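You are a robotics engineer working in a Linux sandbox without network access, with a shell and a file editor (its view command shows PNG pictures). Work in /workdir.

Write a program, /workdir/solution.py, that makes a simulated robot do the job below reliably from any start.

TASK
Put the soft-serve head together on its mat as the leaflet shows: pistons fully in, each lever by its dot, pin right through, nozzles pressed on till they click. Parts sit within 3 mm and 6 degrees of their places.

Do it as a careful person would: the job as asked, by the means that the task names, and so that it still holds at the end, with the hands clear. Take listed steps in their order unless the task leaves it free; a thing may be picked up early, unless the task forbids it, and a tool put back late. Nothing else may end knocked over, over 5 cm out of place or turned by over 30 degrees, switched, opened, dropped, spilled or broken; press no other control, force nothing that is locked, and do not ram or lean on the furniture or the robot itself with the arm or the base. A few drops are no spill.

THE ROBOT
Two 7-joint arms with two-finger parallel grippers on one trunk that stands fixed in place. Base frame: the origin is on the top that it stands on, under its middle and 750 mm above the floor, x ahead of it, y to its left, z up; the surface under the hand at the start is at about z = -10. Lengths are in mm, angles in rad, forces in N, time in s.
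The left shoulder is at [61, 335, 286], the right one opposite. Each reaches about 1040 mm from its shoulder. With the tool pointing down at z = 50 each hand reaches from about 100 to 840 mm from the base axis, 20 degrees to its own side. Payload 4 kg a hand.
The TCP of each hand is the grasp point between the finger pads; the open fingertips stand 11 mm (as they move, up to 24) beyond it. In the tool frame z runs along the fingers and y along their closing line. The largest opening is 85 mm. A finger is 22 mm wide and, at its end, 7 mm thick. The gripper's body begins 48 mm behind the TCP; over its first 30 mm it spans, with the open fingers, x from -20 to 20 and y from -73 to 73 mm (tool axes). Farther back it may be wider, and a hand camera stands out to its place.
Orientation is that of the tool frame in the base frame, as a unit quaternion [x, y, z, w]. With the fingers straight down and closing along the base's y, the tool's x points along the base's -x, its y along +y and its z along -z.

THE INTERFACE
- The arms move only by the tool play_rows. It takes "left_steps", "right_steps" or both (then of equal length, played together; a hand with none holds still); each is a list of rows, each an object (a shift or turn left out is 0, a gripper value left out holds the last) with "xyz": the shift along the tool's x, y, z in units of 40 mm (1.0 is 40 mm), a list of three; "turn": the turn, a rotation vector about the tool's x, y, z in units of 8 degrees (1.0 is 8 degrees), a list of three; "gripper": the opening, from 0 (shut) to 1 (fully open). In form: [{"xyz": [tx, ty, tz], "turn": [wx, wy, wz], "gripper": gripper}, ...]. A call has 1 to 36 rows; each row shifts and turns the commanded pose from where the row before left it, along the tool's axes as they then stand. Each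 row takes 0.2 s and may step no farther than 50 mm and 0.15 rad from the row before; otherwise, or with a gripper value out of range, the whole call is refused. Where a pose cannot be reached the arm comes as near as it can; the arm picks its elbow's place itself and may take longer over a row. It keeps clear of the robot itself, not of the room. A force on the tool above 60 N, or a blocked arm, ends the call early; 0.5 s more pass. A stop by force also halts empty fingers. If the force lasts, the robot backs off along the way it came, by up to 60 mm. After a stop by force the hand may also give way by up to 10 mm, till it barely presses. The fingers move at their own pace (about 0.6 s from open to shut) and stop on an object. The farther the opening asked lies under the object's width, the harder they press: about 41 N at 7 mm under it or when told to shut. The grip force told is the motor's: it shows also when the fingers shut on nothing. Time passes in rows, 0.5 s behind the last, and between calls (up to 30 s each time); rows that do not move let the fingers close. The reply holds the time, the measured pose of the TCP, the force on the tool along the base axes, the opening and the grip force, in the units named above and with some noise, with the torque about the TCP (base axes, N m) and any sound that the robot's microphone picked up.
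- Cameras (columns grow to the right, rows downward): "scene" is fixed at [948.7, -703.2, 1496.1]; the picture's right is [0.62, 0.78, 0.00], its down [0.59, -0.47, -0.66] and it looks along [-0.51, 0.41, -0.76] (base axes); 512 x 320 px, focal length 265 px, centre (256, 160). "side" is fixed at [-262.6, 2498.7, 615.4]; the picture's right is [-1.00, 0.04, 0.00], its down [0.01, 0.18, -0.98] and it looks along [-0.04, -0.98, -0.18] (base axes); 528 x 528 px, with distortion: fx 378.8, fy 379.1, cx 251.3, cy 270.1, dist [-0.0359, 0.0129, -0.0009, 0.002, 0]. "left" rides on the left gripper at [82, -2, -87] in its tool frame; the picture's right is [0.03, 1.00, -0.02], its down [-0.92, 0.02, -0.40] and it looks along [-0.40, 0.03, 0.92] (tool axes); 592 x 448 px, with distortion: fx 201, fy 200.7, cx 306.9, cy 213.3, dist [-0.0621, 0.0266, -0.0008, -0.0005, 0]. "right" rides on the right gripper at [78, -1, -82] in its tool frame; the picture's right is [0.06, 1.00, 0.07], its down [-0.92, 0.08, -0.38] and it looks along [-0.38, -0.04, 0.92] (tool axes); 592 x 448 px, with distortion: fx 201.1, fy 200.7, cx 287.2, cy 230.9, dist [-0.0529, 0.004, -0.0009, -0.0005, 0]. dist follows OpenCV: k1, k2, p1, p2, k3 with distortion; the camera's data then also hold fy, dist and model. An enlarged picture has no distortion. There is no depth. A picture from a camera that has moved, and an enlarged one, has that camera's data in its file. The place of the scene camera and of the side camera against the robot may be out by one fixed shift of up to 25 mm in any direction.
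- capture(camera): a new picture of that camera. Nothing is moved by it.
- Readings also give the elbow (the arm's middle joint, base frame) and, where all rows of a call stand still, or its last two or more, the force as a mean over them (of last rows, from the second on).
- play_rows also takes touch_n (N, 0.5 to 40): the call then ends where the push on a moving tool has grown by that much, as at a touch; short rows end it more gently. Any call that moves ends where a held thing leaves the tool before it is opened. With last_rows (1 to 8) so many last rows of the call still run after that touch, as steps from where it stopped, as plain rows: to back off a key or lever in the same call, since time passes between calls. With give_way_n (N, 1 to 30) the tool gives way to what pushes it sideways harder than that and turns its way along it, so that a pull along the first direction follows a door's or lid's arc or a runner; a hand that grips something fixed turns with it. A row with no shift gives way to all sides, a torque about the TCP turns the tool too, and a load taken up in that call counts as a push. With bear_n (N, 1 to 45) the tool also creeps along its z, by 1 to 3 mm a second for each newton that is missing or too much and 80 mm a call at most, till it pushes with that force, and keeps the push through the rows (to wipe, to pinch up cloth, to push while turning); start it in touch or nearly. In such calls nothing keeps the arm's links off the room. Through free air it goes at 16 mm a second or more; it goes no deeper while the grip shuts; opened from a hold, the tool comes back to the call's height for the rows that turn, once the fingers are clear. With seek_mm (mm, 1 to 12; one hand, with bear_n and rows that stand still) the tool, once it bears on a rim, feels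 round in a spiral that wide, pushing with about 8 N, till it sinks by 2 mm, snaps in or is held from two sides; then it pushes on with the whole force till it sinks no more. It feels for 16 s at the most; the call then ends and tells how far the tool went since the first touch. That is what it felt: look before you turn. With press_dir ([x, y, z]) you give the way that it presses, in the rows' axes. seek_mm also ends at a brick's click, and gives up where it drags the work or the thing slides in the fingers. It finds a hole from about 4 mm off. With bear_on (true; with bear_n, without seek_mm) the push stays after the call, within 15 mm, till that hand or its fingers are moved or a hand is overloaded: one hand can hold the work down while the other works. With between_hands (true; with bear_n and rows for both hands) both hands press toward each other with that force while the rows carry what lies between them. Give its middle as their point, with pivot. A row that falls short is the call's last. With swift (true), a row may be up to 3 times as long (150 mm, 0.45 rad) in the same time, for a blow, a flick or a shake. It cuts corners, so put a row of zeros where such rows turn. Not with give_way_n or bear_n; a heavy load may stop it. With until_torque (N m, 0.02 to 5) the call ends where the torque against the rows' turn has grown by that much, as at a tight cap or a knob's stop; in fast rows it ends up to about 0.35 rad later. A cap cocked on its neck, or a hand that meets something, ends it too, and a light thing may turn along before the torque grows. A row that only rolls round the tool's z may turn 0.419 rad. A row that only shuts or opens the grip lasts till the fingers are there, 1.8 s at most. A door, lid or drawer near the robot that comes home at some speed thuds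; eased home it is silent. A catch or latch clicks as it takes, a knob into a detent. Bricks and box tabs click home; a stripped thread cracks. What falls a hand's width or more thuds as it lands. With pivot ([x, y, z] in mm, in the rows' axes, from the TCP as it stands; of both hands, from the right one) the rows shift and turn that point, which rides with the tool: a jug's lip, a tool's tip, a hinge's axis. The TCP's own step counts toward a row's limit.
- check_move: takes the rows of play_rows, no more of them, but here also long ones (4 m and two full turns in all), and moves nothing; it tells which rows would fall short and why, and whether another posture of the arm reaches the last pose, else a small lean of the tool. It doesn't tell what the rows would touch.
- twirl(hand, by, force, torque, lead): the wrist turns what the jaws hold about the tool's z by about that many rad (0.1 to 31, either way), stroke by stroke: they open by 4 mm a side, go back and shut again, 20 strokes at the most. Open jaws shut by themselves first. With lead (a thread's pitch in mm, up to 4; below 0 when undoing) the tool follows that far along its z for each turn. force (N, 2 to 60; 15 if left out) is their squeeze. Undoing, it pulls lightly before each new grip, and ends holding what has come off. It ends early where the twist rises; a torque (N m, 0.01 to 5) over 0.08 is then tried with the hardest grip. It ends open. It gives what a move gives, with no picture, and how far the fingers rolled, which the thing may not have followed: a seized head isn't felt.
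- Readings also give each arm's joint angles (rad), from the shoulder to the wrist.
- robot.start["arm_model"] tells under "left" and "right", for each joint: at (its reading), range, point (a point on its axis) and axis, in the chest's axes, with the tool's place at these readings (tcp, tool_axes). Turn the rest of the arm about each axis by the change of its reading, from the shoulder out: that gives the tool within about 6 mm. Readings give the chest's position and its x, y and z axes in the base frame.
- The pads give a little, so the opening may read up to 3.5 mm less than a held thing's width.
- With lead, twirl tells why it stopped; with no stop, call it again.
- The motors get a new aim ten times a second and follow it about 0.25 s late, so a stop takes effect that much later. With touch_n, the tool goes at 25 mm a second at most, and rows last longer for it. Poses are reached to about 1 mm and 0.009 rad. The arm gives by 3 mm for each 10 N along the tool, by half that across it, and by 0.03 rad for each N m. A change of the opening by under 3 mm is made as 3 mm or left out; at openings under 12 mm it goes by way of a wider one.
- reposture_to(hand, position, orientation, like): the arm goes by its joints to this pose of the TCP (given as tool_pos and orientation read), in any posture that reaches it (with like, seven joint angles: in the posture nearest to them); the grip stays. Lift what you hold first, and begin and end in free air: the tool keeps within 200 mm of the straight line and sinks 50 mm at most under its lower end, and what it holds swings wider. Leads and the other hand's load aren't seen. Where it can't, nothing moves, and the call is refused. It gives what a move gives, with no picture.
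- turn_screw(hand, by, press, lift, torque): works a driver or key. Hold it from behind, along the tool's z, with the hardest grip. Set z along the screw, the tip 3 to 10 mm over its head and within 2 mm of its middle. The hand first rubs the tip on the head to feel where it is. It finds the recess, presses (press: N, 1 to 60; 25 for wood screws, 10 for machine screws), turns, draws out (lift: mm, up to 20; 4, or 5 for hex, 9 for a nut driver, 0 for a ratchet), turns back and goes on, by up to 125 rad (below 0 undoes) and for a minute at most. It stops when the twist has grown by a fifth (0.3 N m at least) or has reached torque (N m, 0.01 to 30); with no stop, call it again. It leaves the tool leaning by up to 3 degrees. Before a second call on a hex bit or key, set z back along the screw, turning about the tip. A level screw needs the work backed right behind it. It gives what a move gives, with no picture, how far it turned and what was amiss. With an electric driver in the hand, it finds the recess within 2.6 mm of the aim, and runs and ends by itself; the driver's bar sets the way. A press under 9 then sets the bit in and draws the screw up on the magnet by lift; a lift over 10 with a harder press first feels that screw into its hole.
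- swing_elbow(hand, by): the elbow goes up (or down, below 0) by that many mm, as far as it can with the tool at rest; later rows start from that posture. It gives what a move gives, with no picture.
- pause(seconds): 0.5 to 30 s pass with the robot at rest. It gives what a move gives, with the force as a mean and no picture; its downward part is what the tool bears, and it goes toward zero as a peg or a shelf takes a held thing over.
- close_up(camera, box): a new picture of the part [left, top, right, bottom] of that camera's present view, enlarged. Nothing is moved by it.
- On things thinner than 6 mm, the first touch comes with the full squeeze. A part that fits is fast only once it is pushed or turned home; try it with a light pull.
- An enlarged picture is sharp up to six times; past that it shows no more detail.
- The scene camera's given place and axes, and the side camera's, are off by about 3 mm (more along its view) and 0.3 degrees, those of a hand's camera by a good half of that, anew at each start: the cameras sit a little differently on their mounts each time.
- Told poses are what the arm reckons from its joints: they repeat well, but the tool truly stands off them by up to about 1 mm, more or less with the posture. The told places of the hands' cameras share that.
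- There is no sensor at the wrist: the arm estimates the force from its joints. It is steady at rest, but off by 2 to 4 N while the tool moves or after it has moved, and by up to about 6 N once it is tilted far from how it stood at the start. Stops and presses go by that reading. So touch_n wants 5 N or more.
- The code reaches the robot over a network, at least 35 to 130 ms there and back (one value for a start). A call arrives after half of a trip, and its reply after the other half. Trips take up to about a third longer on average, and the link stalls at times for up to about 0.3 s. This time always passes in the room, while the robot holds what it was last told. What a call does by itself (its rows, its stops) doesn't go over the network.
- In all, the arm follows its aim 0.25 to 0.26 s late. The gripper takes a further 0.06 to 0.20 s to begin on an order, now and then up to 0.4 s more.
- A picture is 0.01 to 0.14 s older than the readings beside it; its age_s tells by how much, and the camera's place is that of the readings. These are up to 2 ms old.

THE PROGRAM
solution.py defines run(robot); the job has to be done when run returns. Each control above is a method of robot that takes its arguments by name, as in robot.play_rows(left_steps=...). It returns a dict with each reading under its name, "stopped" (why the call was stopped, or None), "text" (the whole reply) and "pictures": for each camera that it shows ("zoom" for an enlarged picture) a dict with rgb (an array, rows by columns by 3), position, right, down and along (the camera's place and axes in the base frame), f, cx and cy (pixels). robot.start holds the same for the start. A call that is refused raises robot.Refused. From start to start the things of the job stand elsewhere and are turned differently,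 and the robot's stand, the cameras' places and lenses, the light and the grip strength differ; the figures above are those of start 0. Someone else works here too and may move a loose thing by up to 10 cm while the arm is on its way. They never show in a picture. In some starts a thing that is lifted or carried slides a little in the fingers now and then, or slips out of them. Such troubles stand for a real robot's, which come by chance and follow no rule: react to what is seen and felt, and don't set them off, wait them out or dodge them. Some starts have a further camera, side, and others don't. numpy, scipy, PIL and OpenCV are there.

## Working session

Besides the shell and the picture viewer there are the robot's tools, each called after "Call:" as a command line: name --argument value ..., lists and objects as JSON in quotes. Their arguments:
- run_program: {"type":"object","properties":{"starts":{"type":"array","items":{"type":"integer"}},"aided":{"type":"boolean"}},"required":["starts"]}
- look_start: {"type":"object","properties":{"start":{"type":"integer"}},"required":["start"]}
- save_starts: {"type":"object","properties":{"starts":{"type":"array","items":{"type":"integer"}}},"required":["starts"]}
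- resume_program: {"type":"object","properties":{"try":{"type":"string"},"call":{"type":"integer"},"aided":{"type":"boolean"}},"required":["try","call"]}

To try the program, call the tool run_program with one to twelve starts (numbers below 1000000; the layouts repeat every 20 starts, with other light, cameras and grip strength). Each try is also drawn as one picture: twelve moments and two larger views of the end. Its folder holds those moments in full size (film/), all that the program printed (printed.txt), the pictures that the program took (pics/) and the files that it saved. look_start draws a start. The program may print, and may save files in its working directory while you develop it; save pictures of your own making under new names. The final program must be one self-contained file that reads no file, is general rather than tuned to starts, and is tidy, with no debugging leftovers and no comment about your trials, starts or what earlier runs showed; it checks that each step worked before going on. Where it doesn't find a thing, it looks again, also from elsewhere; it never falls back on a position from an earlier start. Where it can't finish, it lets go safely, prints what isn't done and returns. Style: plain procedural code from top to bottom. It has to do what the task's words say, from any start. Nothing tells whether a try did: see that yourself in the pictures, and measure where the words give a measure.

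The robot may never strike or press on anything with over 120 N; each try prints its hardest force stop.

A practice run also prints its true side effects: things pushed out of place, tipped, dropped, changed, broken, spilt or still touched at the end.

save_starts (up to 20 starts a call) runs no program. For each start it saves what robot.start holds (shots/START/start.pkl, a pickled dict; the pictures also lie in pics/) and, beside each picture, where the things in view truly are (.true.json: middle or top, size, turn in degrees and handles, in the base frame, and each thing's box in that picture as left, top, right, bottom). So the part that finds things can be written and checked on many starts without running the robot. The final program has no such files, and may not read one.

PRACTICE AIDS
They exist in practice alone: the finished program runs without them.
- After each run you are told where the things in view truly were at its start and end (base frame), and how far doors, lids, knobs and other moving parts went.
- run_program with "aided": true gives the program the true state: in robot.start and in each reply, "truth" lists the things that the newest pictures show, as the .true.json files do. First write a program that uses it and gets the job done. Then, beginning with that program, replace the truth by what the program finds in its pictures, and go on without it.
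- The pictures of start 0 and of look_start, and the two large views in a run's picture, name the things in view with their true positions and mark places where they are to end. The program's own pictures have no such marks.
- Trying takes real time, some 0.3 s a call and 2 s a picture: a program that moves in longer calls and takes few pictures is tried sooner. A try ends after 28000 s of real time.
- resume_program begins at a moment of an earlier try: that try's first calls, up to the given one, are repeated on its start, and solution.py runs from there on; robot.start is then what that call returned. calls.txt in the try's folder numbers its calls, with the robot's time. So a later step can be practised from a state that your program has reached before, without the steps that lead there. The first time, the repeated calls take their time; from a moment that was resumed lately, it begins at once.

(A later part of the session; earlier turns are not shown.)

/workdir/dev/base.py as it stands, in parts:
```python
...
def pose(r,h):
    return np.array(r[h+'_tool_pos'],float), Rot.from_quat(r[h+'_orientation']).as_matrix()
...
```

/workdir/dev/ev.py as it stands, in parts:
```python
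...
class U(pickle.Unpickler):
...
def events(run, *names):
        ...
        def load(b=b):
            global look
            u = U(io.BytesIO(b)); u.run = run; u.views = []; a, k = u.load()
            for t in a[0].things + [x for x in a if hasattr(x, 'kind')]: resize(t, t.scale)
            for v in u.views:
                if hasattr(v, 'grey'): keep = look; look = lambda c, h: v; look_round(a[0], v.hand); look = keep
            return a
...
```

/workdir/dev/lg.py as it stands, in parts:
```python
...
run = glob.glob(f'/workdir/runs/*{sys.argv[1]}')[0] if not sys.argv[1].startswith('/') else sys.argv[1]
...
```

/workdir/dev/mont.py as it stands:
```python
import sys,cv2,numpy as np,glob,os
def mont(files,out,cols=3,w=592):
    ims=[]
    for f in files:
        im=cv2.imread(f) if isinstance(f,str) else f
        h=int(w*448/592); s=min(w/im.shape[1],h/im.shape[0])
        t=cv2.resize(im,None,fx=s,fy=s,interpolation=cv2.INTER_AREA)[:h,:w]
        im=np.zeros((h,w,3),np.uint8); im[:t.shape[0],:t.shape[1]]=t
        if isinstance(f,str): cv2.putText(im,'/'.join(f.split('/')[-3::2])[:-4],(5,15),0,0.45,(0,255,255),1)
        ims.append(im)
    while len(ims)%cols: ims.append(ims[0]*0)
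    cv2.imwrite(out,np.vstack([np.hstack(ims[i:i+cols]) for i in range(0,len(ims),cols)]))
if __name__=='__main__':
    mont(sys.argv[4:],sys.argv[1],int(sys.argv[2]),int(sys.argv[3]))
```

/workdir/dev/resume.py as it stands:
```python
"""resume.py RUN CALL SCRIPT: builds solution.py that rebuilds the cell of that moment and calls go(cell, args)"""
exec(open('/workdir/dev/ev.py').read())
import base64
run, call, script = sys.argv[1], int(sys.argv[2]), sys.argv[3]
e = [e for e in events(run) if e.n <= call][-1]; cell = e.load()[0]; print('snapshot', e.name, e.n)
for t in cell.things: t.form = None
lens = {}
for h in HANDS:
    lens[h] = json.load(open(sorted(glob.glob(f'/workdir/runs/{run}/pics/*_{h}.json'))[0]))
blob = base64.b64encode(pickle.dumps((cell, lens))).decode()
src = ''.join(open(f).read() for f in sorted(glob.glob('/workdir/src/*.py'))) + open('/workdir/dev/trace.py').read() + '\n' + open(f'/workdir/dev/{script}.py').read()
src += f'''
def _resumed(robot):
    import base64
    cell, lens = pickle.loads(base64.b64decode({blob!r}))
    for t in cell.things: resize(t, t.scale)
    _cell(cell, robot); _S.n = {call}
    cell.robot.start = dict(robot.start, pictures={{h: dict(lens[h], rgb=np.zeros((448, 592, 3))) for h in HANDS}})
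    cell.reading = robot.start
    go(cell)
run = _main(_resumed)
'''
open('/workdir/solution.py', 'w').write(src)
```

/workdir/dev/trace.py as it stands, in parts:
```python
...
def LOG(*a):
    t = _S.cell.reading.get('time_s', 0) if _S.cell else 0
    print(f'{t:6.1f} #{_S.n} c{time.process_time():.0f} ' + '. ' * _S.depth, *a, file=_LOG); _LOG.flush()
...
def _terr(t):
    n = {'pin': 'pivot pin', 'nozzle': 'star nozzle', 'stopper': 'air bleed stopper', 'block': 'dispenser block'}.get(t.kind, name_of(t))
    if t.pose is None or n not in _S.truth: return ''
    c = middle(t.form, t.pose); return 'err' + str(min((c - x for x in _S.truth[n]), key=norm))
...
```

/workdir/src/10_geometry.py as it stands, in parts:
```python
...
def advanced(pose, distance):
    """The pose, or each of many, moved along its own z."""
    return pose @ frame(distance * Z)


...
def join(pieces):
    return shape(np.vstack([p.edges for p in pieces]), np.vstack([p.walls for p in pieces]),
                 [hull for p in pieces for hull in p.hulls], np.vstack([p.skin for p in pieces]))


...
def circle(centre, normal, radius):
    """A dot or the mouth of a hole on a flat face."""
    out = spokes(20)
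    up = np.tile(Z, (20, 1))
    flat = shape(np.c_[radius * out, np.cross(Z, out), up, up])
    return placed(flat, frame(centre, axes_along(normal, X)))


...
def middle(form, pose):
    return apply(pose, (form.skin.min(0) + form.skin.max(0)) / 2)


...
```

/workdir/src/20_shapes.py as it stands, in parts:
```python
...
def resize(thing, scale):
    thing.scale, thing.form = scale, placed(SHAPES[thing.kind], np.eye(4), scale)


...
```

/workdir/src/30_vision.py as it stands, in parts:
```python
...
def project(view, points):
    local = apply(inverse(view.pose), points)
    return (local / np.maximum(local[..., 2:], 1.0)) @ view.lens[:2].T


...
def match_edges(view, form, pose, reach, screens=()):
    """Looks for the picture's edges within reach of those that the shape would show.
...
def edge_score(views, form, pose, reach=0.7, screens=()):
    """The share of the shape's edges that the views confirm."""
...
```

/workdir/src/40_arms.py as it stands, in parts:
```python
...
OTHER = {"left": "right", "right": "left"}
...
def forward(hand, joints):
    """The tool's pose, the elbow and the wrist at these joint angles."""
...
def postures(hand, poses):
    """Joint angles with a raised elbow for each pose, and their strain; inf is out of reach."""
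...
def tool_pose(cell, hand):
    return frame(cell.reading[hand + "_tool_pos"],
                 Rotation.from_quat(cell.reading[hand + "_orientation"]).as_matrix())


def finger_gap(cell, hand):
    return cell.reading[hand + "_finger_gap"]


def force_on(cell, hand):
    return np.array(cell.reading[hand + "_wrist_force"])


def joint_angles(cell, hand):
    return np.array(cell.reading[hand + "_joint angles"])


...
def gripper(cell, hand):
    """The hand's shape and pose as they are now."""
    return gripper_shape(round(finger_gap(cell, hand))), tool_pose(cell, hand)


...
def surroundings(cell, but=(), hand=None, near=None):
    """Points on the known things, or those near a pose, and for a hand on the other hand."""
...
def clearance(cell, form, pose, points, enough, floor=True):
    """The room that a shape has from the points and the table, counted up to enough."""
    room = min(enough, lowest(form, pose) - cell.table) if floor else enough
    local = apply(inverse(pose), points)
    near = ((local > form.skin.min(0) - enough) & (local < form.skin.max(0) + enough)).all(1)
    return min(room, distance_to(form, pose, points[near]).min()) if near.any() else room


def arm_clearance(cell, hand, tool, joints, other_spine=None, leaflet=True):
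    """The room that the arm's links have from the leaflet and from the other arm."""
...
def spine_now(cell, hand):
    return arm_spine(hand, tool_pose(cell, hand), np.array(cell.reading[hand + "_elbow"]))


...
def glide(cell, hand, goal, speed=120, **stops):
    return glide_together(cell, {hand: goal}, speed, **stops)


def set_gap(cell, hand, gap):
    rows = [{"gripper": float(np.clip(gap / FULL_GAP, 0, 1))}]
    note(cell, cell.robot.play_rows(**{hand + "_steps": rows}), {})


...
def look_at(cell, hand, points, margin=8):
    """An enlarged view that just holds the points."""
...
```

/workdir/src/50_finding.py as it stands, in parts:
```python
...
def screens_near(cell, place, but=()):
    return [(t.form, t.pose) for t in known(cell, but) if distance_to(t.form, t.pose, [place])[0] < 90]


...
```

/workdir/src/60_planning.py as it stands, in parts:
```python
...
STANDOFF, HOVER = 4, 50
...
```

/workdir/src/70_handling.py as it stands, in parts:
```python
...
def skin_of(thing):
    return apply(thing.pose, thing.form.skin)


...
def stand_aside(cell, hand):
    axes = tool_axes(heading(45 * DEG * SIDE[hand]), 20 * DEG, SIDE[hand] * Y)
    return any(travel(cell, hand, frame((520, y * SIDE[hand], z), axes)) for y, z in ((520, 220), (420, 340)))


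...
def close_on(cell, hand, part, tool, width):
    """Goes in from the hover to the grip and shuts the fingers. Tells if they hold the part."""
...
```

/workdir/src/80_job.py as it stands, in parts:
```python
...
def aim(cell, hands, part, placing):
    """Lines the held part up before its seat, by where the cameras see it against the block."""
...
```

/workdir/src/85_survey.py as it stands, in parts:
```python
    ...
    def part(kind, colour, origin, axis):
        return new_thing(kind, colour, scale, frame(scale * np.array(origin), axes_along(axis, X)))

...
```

View /workdir/v/a.jpg

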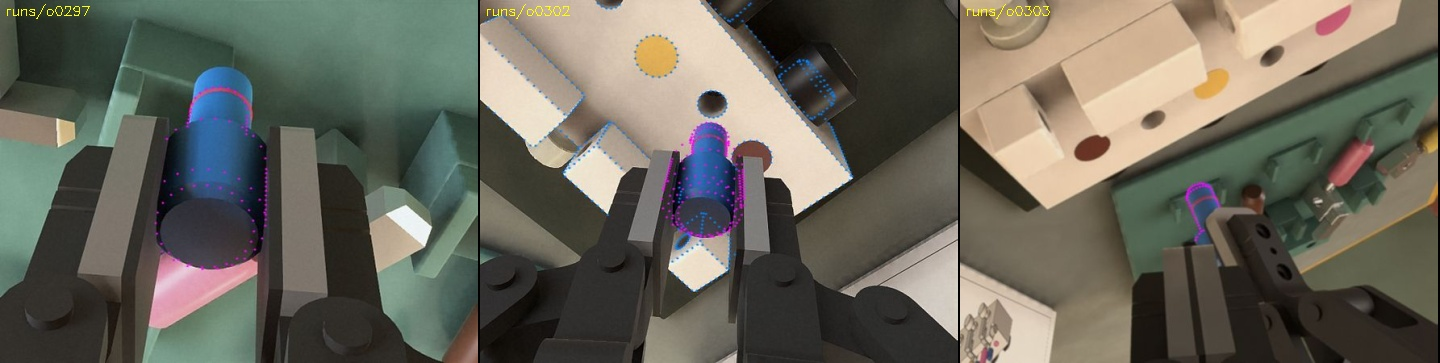

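```bash
cd /workdir && cat dev/ev.py | head -40; cat > /tmp/t.py <<'EOF'
exec(open('/workdir/dev/ev.py').read())
for e in events('021_start118','follow'):
    if e.n==306:
        cell,t,views,guesses,*r=e.load()
        if t.kind=='stopper':
            sc=screens_near(cell,t.pose[:3,3],[t]); ims=[]
            print(np.round(t.in_hand,2))
            for v in views:
                m=match_edges(v,t.form,t.pose,0.7,sc); print(m and m.weights.sum(), edge_score([v],t.form,t.pose,0.7,sc))
                im=cv2.resize(v.rgb[:,:,::-1],None,fx=3,fy=3); c=(project(v,middle(t.form,t.pose))*3).astype(int)
                if m:
                    for p in project(v,m.points): cv2.circle(im,tuple((p*3+1).astype(int)),2,(255,0,255),-1)
                ims.append(cv2.getRectSubPix(im,(600,600),(float(c[0]),float(c[1]))))
            cv2.imwrite('/workdir/v/a.jpg',np.hstack(ims))
EOF
python /tmp/t.py; grep -n "fit_part  pin " runs/021_start104/log.txt | head -1; sed -n '/fit_part  pin $/,$p' runs/021_start104/log.txt | cut -c1-250 | sed 's/  */ /g' | head -9
```

```text
import sys, pickle, glob, time, io, json, os; sys.path.insert(0, '/workdir/dev')
for f in sorted(glob.glob('/workdir/src/*.py')): exec(compile(open(f).read(), f, 'exec'))
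from mont import mont
np.set_printoptions(precision=2, suppress=True, linewidth=190)
@functools.lru_cache(4)
def pics(run):
    out = {}
    for f in glob.glob(run + '/pics/*.json'):
        if 'true' in f: continue
        p = json.load(open(f)); out[tuple(p['position']), p['f'], p['cx'], p['cy'], p.get('age_s')] = (f[:-4] + 'png', p)
    return out
class U(pickle.Unpickler):
    def persistent_load(s, p):
        if p[0] == 'none': return None
        if p[0] == 'plain': return p[1]
        if p[0] == 'form': return None if p[1] is None else gripper_shape(p[1])
        f, pic = pics(s.run)[p[1]['key']]; v = as_view(dict(pic, rgb=cv2.imread(f)[:, :, ::-1])); vars(v).update(p[1]); s.views.append(v); return v
def events(run, *names):
    run = run if os.path.isdir(run) else '/workdir/runs/' + run
    out, f = [], open(run + '/events.pkl', 'rb')
    while True:
        try: name, n, truth, b = pickle.load(f)
        except Exception: return out
        def load(b=b):
            global look
            u = U(io.BytesIO(b)); u.run = run; u.views = []; a, k = u.load()
            for t in a[0].things + [x for x in a if hasattr(x, 'kind')]: resize(t, t.scale)
            for v in u.views:
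                if hasattr(v, 'grey'): keep = look; look = lambda c, h: v; look_round(a[0], v.hand); look = keep
            return a
        if not names or name in names: out.append(Record(name=name, n=n, truth=truth, load=load))
NAMES = {'pin': 'pivot pin', 'nozzle': 'star nozzle', 'stopper': 'air bleed stopper', 'block': 'dispenser block'}
def terr(t, truth, pose=None):
    pose = t.pose if pose is None else pose; n = NAMES.get(t.kind, name_of(t))
    if pose is None or n not in truth: return np.full(3, np.nan)
    return min((middle(t.form, pose) - x for x in truth[n]), key=norm)
def draw(view, items, im=None, r=14):
    if im is None: im = view.rgb[:, :, ::-1].copy()
    for form, pose in items:
        P, D, W = outline(form, pose, view.pose[:3, 3]); P = P[W > 0]; W = W[W > 0]; k = visible(view, P, items)
[[ 0.   -0.99  0.14 10.55]
 [-1.   -0.   -0.01 -0.59]
 [ 0.01 -0.14 -0.99 29.55]
 [ 0.    0.    0.    1.  ]]
69.49999999999999 0.5760933576551003
None 0.0
501: 833.9 #518 c154  fit_part  pin 
 833.9 #518 c154 fit_part pin 
 833.9 #518 c154 . pick_up pin 
 833.9 #518 c154 . . best_pick pin -> {hand=left tool=<[22.7 0. 81.1] z[-0.97 0. 0.26] x[-0.26 0. -0.97]> width=5.74 opening=21.74}
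 861.9 #519 c154 . . stand_aside right -> False
 861.9 #519 c154 . . stand_aside left -> False
 861.9 #519 c154 withdraw 
 861.9 #519 c154 fit_part pin 
 861.9 #519 c154 . pick_up pin 
 861.9 #519 c154 . . best_pick pin -> {hand=left tool=<[22.7 0. 81.1] z[-0.97 0. 0.26] x[-0.26 0. -0.97]> width=5.74 opening=21.74}
```

View /workdir/v/a.jpg

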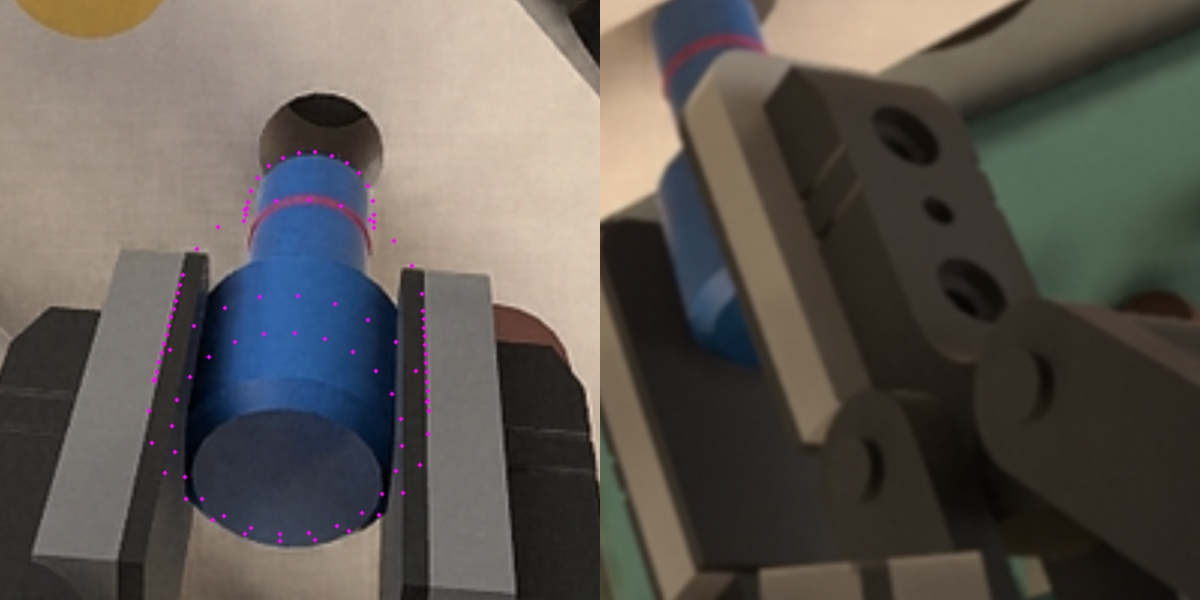

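```bash
cd /workdir && cat > /tmp/t.py <<'EOF'
exec(open('/workdir/dev/ev.py').read())
for e in [e for e in events('021_start104','travel') if e.n==519][:5]:
    cell,hand,goal=e.load(); pts=surroundings(cell,[],hand); q=joint_angles(cell,hand); end=postures(hand,[goal])[0][0]
    print(hand,tool_pose(cell,hand)[:3,3],tool_pose(cell,hand)[:3,2],goal[:3,3],q,end)
    for tgt in (end,q+.25*np.array([0,-1,0,.3,0,.3,0])):
      o=[]
      for s in (0,.03,.06,.1,.15,.2,.3,.5,.7,.9,1):
        j=q+s*(tgt-q); T=forward(hand,j)[0]
        o.append(f"{clearance(cell,gripper(cell,hand)[0],T,pts,99):.0f}/{min(99,arm_clearance(cell,hand,T,j,spine_now(cell,OTHER[hand]),False)):.0f}/{min(99,arm_clearance(cell,hand,T,j)):.0f}")
      print('  ',*o)
EOF
python /tmp/t.py; grep -h -B1 " 714 moved" runs/02[01]*/log.txt | grep -v "^--" | sed 's/^.*follow//;s/seat.*//;s/  */ /g' | paste - - | awk -F'\t' '{split($1,a,"["); print a[1] " => " $2}' | grep -v "False.*=>.*False" | grep "=>.*True" | cut -c1-170; grep -h " 714 moved" runs/021*/log.txt | awk '{print $(NF>0?1:1)}' | wc -l
```

```text
left [643.6  78.8 123.1] [ 0.31  0.83 -0.47] [702.99 474.8   89.93] [0.81 1.34 0.02 0.59 0.93 1.76 1.06] [-0.27  0.85  0.    1.32 -0.17  0.71 -2.63]
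   9/42/71 5/32/75 -4/24/79 -4/20/83 -3/29/87 -10/49/91 -18/99/99 1/99/99 7/99/99 29/99/99 35/99/99
   9/42/71 9/41/73 5/40/76 3/39/79 2/39/83 2/39/87 -3/40/94 -13/46/99 -4/56/99 -11/54/99 -14/54/99
right [687.4 -48.8 188.3] [-0.03  0.81 -0.59] [ 520. -520.  220.] [ 0.03  1.01 -0.04  1.03 -0.96  1.28  2.52] [-0.57  0.64 -0.    1.29 -0.3   1.41 -0.14]
   8/43/99 9/46/99 10/49/99 12/53/99 16/60/99 26/70/99 45/93/99 96/99/99 99/99/99 99/99/99 99/99/99
   8/43/99 10/43/99 10/43/99 7/44/99 3/44/99 4/45/99 6/48/99 8/54/99 13/64/99 23/77/99 27/84/99
right [687.4 -48.8 188.3] [-0.03  0.81 -0.59] [ 520. -420.  340.] [ 0.03  1.01 -0.04  1.03 -0.96  1.28  2.52] [-0.4   0.46  0.    1.21 -0.32  1.61 -0.37]
   8/43/99 8/45/99 11/47/99 5/50/99 11/56/99 11/63/99 25/82/99 67/99/99 99/99/99 99/99/99 99/99/99
   8/43/99 10/43/99 10/43/99 7/44/99 3/44/99 4/45/99 6/48/99 8/54/99 13/64/99 23/77/99 27/84/99
left [643.6  78.8 123.1] [ 0.31  0.83 -0.47] [520. 520. 220.] [0.81 1.34 0.02 0.59 0.93 1.76 1.06] [-0.57  0.64 -0.    1.29 -0.3   1.41 -0.14]
   9/42/71 4/28/76 -3/19/82 -3/21/87 -0/43/93 11/79/99 -7/99/99 64/99/99 90/99/99 99/99/99 99/99/99
   9/42/71 9/41/73 5/40/76 3/39/79 2/39/83 2/39/87 -3/40/94 -13/46/99 -4/56/99 -11/54/99 -14/54/99
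left [643.6  78.8 123.1] [ 0.31  0.83 -0.47] [520. 420. 340.] [0.81 1.34 0.02 0.59 0.93 1.76 1.06] [-0.4   0.46  0.    1.21 -0.32  1.61 -0.37]
   9/42/71 5/29/78 -2/21/85 -6/22/92 7/41/99 18/73/99 31/99/99 90/99/99 99/99/99 99/99/99 99/99/99
   9/42/71 9/41/73 5/40/76 3/39/79 2/39/83 2/39/87 -3/40/94 -13/46/99 -4/56/99 -11/54/99 -14/54/99
 pin True 0.35  =>  pin True 0.51 [596, 597] 714 moved [-8.19 -0.22 -2.23] 43.1deg err[-0.56 0.26 -0.18] 
 pink lever False 0.21  =>  pink lever True 0.44 [496] 714 moved [ 2.56 8.67 -26.12] 42.4deg err[-0.23 1.84 0.49] 
 stopper False 0.25  =>  stopper True 0.52 [343] 714 moved [ 0.46 -2.56 -13.03] 19.6deg err[ 0.66 -2.86 7.07] 
 stopper False 0.14  =>  stopper True 0.55 [368] 714 moved [ 1.08 3.83 -15.52] 38.3deg err[ 2.98 -5.07 18.95] 
 pin True 0.38  =>  pin True 0.53 [530] 714 moved [ -9.47 2.16 -11.22] 6.8deg err[-7.4 -3.21 16.09] 
 pin False 0.14  =>  pin True 0.59 [539] 714 moved [ 14.9 24.27 -25.9 ] 74.0deg err[ 1.01 -2.22 -2.23] 
 pin False 0.30  =>  pin True 0.45 [551, 552] 714 moved [ 2.68 0.03 -32.14] 42.0deg err[ 1.31 -0.47 -1.5 ] 
 stopper True 0.37  =>  stopper True 0.63 [302, 303] 714 moved [ 13.52 -14.91 1.55] 32.3deg err[ 7.24 -6.96 16.82] 
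14
```

```bash
cd /workdir && cat > dev/an.py <<'EOF'
"""an.py run [n]: the few lines before each setback"""
import sys, subprocess, re
out = subprocess.run(['python', '/workdir/dev/lg.py', sys.argv[1], '0', '9999', r'follow block True|enter|pick_up|let_go|feed|search|recognise \D*[012]?\d%|stand_aside.*True|fit_part|find_again|close_on.*True'], capture_output=True, text=True).stdout.splitlines()
out = [re.sub(r'^\d+ ', '', l).replace('the commanded pose is now the measured one', '').replace('hand=', '').replace('tool=', '').strip()[:125] for l in out]
n = int(sys.argv[2]) if len(sys.argv) > 2 else 7; last = 0
for i, l in enumerate(out):
    if 'withdraw' in l: print('*', ' | '.join(out[max(last, i - n):i])); last = i + 1
EOF
for s in 101 112 118 109 100; do echo == $s; python dev/an.py 021_start$s 6; done
```

```text
== 101
* 530.4/-0/x2 | #108 grab left 19.9 | #110 f piston 0.69 g1 moved [0.1 0.2 0] 1.2deg err[-0.8 0.1 -1.3] | #110 insert  left piston | #112 TEXT reposture_to stopped (left hand): the held thing left the tool; | #112 LOSE the piston slipped out of the fingers
* #120 best_pick piston -> {left <[18.4 0 82.3] z[-1 0 0] x[0 0 -1]> width=20.6 opening=36.6} | #123 f piston 0.74 g9 err[-1.1 0.7 -1.1] | 28.2/1/z2 | #127 grab left 19.9 | #128 TEXT play_rows stopped in row 4 (left hand): the held thing left the tool; | #128 LOSE the piston slipped out of the fingers
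* #178 best_pick piston -> {left <[23.4 0 82.3] z[-1 0 0] x[0 0 -1]> width=20.6 opening=36.6} | #181 f piston 0.72 g9 err[-0.3 0.6 -1.2] | 46.9/-0/z2 | #185 grab left 19.9 | #186 TEXT play_rows stopped in row 4 (left hand): the held thing left the tool; | #186 LOSE the piston slipped out of the fingers
* 41.8/-0/z2 | #234 grab right 27.6 | #236 f nozzle 0.61 g1 moved [0.4 0.1 1.2] 1deg err[-1.6 0.5 0] | #236 insert  right nozzle | #238 TEXT reposture_to heard: thud / stopped (right hand): the held thing left the tool; | #238 LOSE the nozzle slipped out of the fingers
* #247 best_pick nozzle -> {right <[15.5 0 23] z[-0.9 0 -0.5] x[0.5 0 -0.9]> width=28.1 opening=44} | #250 f nozzle 0.56 g9 err[-5 0.8 1.6] | 43.7/-0/z2 | #254 grab right 27.3 | #256 f nozzle NO 0.24 g1 moved [0 0 0] 0deg err[-5.3 1.6 2] | #256 f nozzle NO 0.26 g714 err[-5.3 1.6 2]
* #503 f yellow lever 0.71 g9 err[-1.4 1 -0.2] | -452.3/0/y-2 | #507 grab right 15.7 | #509 f yellow lever 0.66 g1 moved [0.5 -0.3 0.6] 0.6deg err[-1.4 1 -0.4] | #509 hand_over right yellow lever | #511 stand_aside right -> False
== 112
* #530 f pin 0.53 g714 err[-7.4 -3.2 16.1] | #530 hand_over right pin | #532 REFUSED reposture_to it found no way there; nothing moved (array([0.8 , 1, 0, 0.6, -0.1, 1.2, 2.3]), array([0.3, 0.8, 0  | #533 REFUSED reposture_to it found no way there; nothing moved (array([0.8 , 1, 0, 0.6, -0.1, 1.2, 2.3]), array([0.5, 0.9 , 0 | #539 f pin NO 0.14 g1 moved [0 0 0] 0deg err[-6.1 -11.5 9.9] | #539 f pin 0.59 g714 err[1 -2.2 -2.2]
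== 118
* #64 best_pick piston -> {left <[18.9 0 3.8] z[-0.7 0 0.7] x[-0.7 0 -0.7]> width=23.4 opening=39.4} | #67 f piston 0.78 g9 err[-0.7 1.1 0.7] | 722.6/0/x2 | #71 grab left 23.1 | #73 f piston 0.67 g1 moved [0.1 -0.8 -0.2] 0.3deg err[-0.2 0.4 -0.2] | #73 hand_over left piston
* #74 f piston 0.68 g1 moved [0.3 -0.2 -0.1] 0.1deg err[0.1 0.1 -0.3] | #74 hand_over left piston
* #323 f stopper 0.59 g1 moved [-0.2 0.2 0.1] 0.3deg err[6.9 -5.8 16.4] seat[-0.5 0.5 37.3] tilt[0.2 0.4] | !37.4/28/z2 | #329 f stopper 0.57 g1 moved [-0.2 -0.1 0.1] 0.1deg err[6.3 -5.8 16.6] seat[0.2 -0.3 37.4] tilt[0 0.2] | !37.3/28/z2 | #333 back_out right [0 0 48.2] | 72.6/-1/x2
* #335 f stopper 0.65 g1 moved [0.1 0 0] 0.6deg err[7.2 -6.5 16.8] seat[-1.2 -0.1 72.6] tilt[0.9 0.2] | #335 hand_over right stopper
== 109
* #109 f piston NO 0.61 g46 err[0.8 -2 1.2] seat[-0.2 -0.1 -0.3] tilt[0.3 0.2] | #109 best_pick piston -> {left <[20.6 0 96.5] z[-1 0 -0.3] x[0.3 0 -1]> width=22.8 opening=38.8} | #113 f piston 0.79 g9 err[0.6 -0.3 -0.2] | 41.9/-1/z1 | #117 close_on left piston -> False | #119 LOSE the piston didn't come between the fingers
* #162 f piston NO 0.59 g46 err[1.4 -1.3 1.7] seat[-0.1 -0.1 0.2] tilt[-0.2 0.2] | #162 best_pick piston -> {left <[18.4 0 101.7] z[-0.9 0 -0.5] x[0.5 0 -0.9]> width=22.8 opening=38.8} | #166 f piston 0.77 g9 err[0.4 0.7 -0.8] | 39.7/-0/z1 | #170 close_on left piston -> False | #172 LOSE the piston didn't come between the fingers
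* #245 best_pick nozzle -> {right <[14.7 -3.9 11.9] z[-1 0.3 0] x[-0.3 -1 0]> width=23.8 opening=39.8} | #248 f nozzle 0.76 g9 err[0 -0.5 -0.4] seat[9.6 -1.9 163.3] tilt[6.9 0.7] | -340.4/-0/y-2 | #252 grab right 23.7 | #254 f nozzle 0.66 g1 moved [0.6 -0.2 0.2] 2.1deg err[0.2 -0.3 -0.2] | #254 hand_over right nozzle
* #255 f nozzle 0.69 g1 moved [0 -0.1 -0.2] 0.6deg err[0.3 -0.5 -0.4] | #255 hand_over right nozzle
* #294 TEXT play_rows heard: snap | 1.7/-12/y-16 1.5/-1/z-2 | #295 press -> True | #300 best_pick nozzle -> {right <[22.7 0 15.5] z[-1 0 0] x[0 0 1]> width=31 opening=40} | #303 f nozzle NO 0.20 g9 err[-4.1 40.6 3.1] | #303 LOSE the nozzle is no longer where it lay
* #481 press -> False | #485 f yellow lever 0.51 g1 moved [0.4 -0.3 -0.4] 1deg err[0.4 -1 -0.1] seat[0.4 -0.4 -0.3] tilt[-0.3 0.1] roll-0.9 | #485 f yellow lever NO 0.50 g14 err[0.4 -1 -0.1] seat[0.4 -0.4 -0.3] tilt[-0.3 0.1] roll-0.9 | #485 best_pick pink lever -> {right <[0 -13.4 49.1] z[0 0.9 -0.5] x[0 -0.5 -0.9]> width=17.6 opening=33.6} | #485 stand_aside left -> False | #486 stand_aside left -> False
== 100
* #241 press -> True | #246 best_pick nozzle -> {right <[20.9 0 14.4] z[-1 0 0] x[0 0 -1]> width=28.8 opening=44.8} | #249 f nozzle 0.31 g9 err[-24.4 28.6 2.6] seat[-11.1 -1.7 134.7] tilt[-8.7 -0.4] | 529.1/-0/x-2 | #253 close_on right nozzle -> False | #255 LOSE the nozzle didn't come between the fingers
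* #262 REFUSED reposture_to it found no way there; nothing moved (array([0.5, 0.3, 0 , 1.2 , -0.1, 1.3, 1.1]), array([0.4, 0.5, | #263 REFUSED reposture_to it found no way there; nothing moved (array([0.5, 0.3, 0 , 1.2 , -0.1, 1.3, 1.1]), array([0.4, 0.5, | #266 REFUSED reposture_to it found no way there; nothing moved (array([0.9, 0.1, 0, 1.9, 0.9, 0.8, -1]), array([0.9, 0.6, 0 , | #267 REFUSED reposture_to it found no way there; nothing moved (array([0.9, 0.1, 0, 1.9, 0.9, 0.8, -1]), array([0.9, 0.3, 0,  | #284 recognise nozzle 30% [271, 284] None | #287 REFUSED reposture_to it found no way there; nothing moved (array([0.3, 0.5, 0, 0.7, -0.1, 1.7, 0.1]), array([0.3, 0.8, 0
* #723 grab left 16.3 | #725 hand_over -> left | #726 f pink lever 0.58 g1 moved [-0.2 -0.2 -0.3] 0.7deg err[-1.2 -0.9 -2.9] | #726 insert  left pink lever | #728 TEXT reposture_to heard: thud / stopped (left hand): the held thing left the tool; | #728 LOSE the pink lever slipped out of the fingers
```

```bash
cd /workdir && sed -n '290,297p' runs/021_start108/calls.txt | cut -c1-150; cat > dev/x10.py <<'EOF'
def go(cell):
    hand = 'right'; part = cell.held[hand]; hands = ['right', 'left']
    cell.aim[hand] = tool_pose(cell, hand); part.pose = tool_pose(cell, hand) @ part.in_hand; P = skin_of(part)
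    def shot(tag):
        for h in hands:
            v = look_at(cell, h, P, 14); cv2.imwrite(f'z_{tag}_{h}.jpg', v.rgb[:, :, ::-1])
        LOG(tag, _terr(part), force_on(cell, hand), finger_gap(cell, hand))
    shot('a'); cell.held[hand] = None
    set_gap(cell, hand, part.width + 12); shot('b')
    glide(cell, hand, advanced(cell.aim[hand], -HOVER)); shot('c')
EOF
python dev/resume.py 021_start108 293 x10
```

```text
290 447.0 s close_up
291 447.1 s close_up
292 448.1 s play_rows
293 449.7 s play_rows
294 450.9 s play_rows
295 452.0 s play_rows
296 452.1 s close_up
297 452.2 s close_up
snapshot follow 291
```

Call:
resume_program --try "021_start108" --call 293 --aided true

```text
start 108: the program ran to its end; ended at 452 s after 8 calls; force stops 0; side effects: none; picture: runs/023_start108/film.png
truly, at the start (base frame, mm): piston middle [495.0, 268.0, 23.0], turned 14.0 degrees; piston middle [425.0, 250.0, 23.0], turned -166.0 degrees; piston middle [354.0, 232.0, 23.0], turned -166.0 degrees; pivot pin middle [398.0, 352.0, 23.0], turned -76.0 degrees; brown lever middle [460.0, -368.0, 14.0], turned 100.0 degrees; yellow lever middle [702.0, -312.0, 11.0], turned -126.0 degrees; pink lever middle [612.0, -368.0, 57.0], turned -155.0 degrees; air bleed stopper middle [530.0, -357.0, 24.0], turned 167.0 degrees; air bleed stopper middle [692.0, -376.0, 14.0], turned 148.0 degrees; star nozzle middle [602.0, -208.0, 25.0], turned 21.0 degrees; star nozzle middle [533.0, -235.0, 25.0], turned 21.0 degrees; star nozzle middle [465.0, -262.0, 25.0], turned 21.0 degrees; dispenser block middle [482.0, -49.0, 36.0], turned 10.0 degrees; rubber bar mat middle [478.0, -28.0, 0.0], turned 100.0 degrees; piston drying board middle [416.0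, 283.0, 11.0], turned 104.0 degrees; lever drying board middle [559.0, -293.0, 16.0], turned 111.0 degrees
truly, at the end (base frame, mm): piston middle [481.0, -35.0, 26.0], turned 9.0 degrees; piston middle [431.0, -42.0, 26.0], turned 9.0 degrees; piston middle [531.0, -27.0, 26.0], turned 9.0 degrees; pivot pin middle [398.0, 352.0, 23.0], turned -76.0 degrees; brown lever middle [460.0, -368.0, 14.0], turned 100.0 degrees; yellow lever middle [702.0, -312.0, 11.0], turned -126.0 degrees; pink lever middle [612.0, -368.0, 57.0], turned -155.0 degrees; air bleed stopper middle [511.0, -62.0, 48.0], turned 135.0 degrees; air bleed stopper middle [461.0, -70.0, 48.0], turned 131.0 degrees; star nozzle middle [541.0, -90.0, 27.0], turned 10.0 degrees; star nozzle middle [490.0, -98.0, 27.0], turned 7.0 degrees; star nozzle middle [440.0, -105.0, 27.0], turned 9.0 degrees; dispenser block middle [484.0, -57.0, 36.0], turned 9.0 degrees; rubber bar mat middle [478.0, -28.0, 0.0], turned 100.0 degrees; piston drying board middle [416.0, 283.0, 11.0], turned 104.0 degrees; lever drying board middle [559.0, -294.0, 16.0], turned 112.0 degrees
```

```bash
cd /workdir; cat runs/023_start108/log.txt | cut -c1-150; python dev/mont.py v/a.jpg 3 400 runs/023_start108/z_*right.jpg runs/023_start108/z_*left.jpg
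```

```text
 449.7 #295 c1  a err[-0.    0.18 -0.97] [ 0.4 -0.4  1.4] 15.5
 450.9 #298 c1  b err[-1.    0.18  8.03] [ 0.4 -0.6  1.5] 27.9
 452.3 #301 c1  c err[-1.    0.18  8.03] [-0.6 -0.4  0.4] 27.9
```

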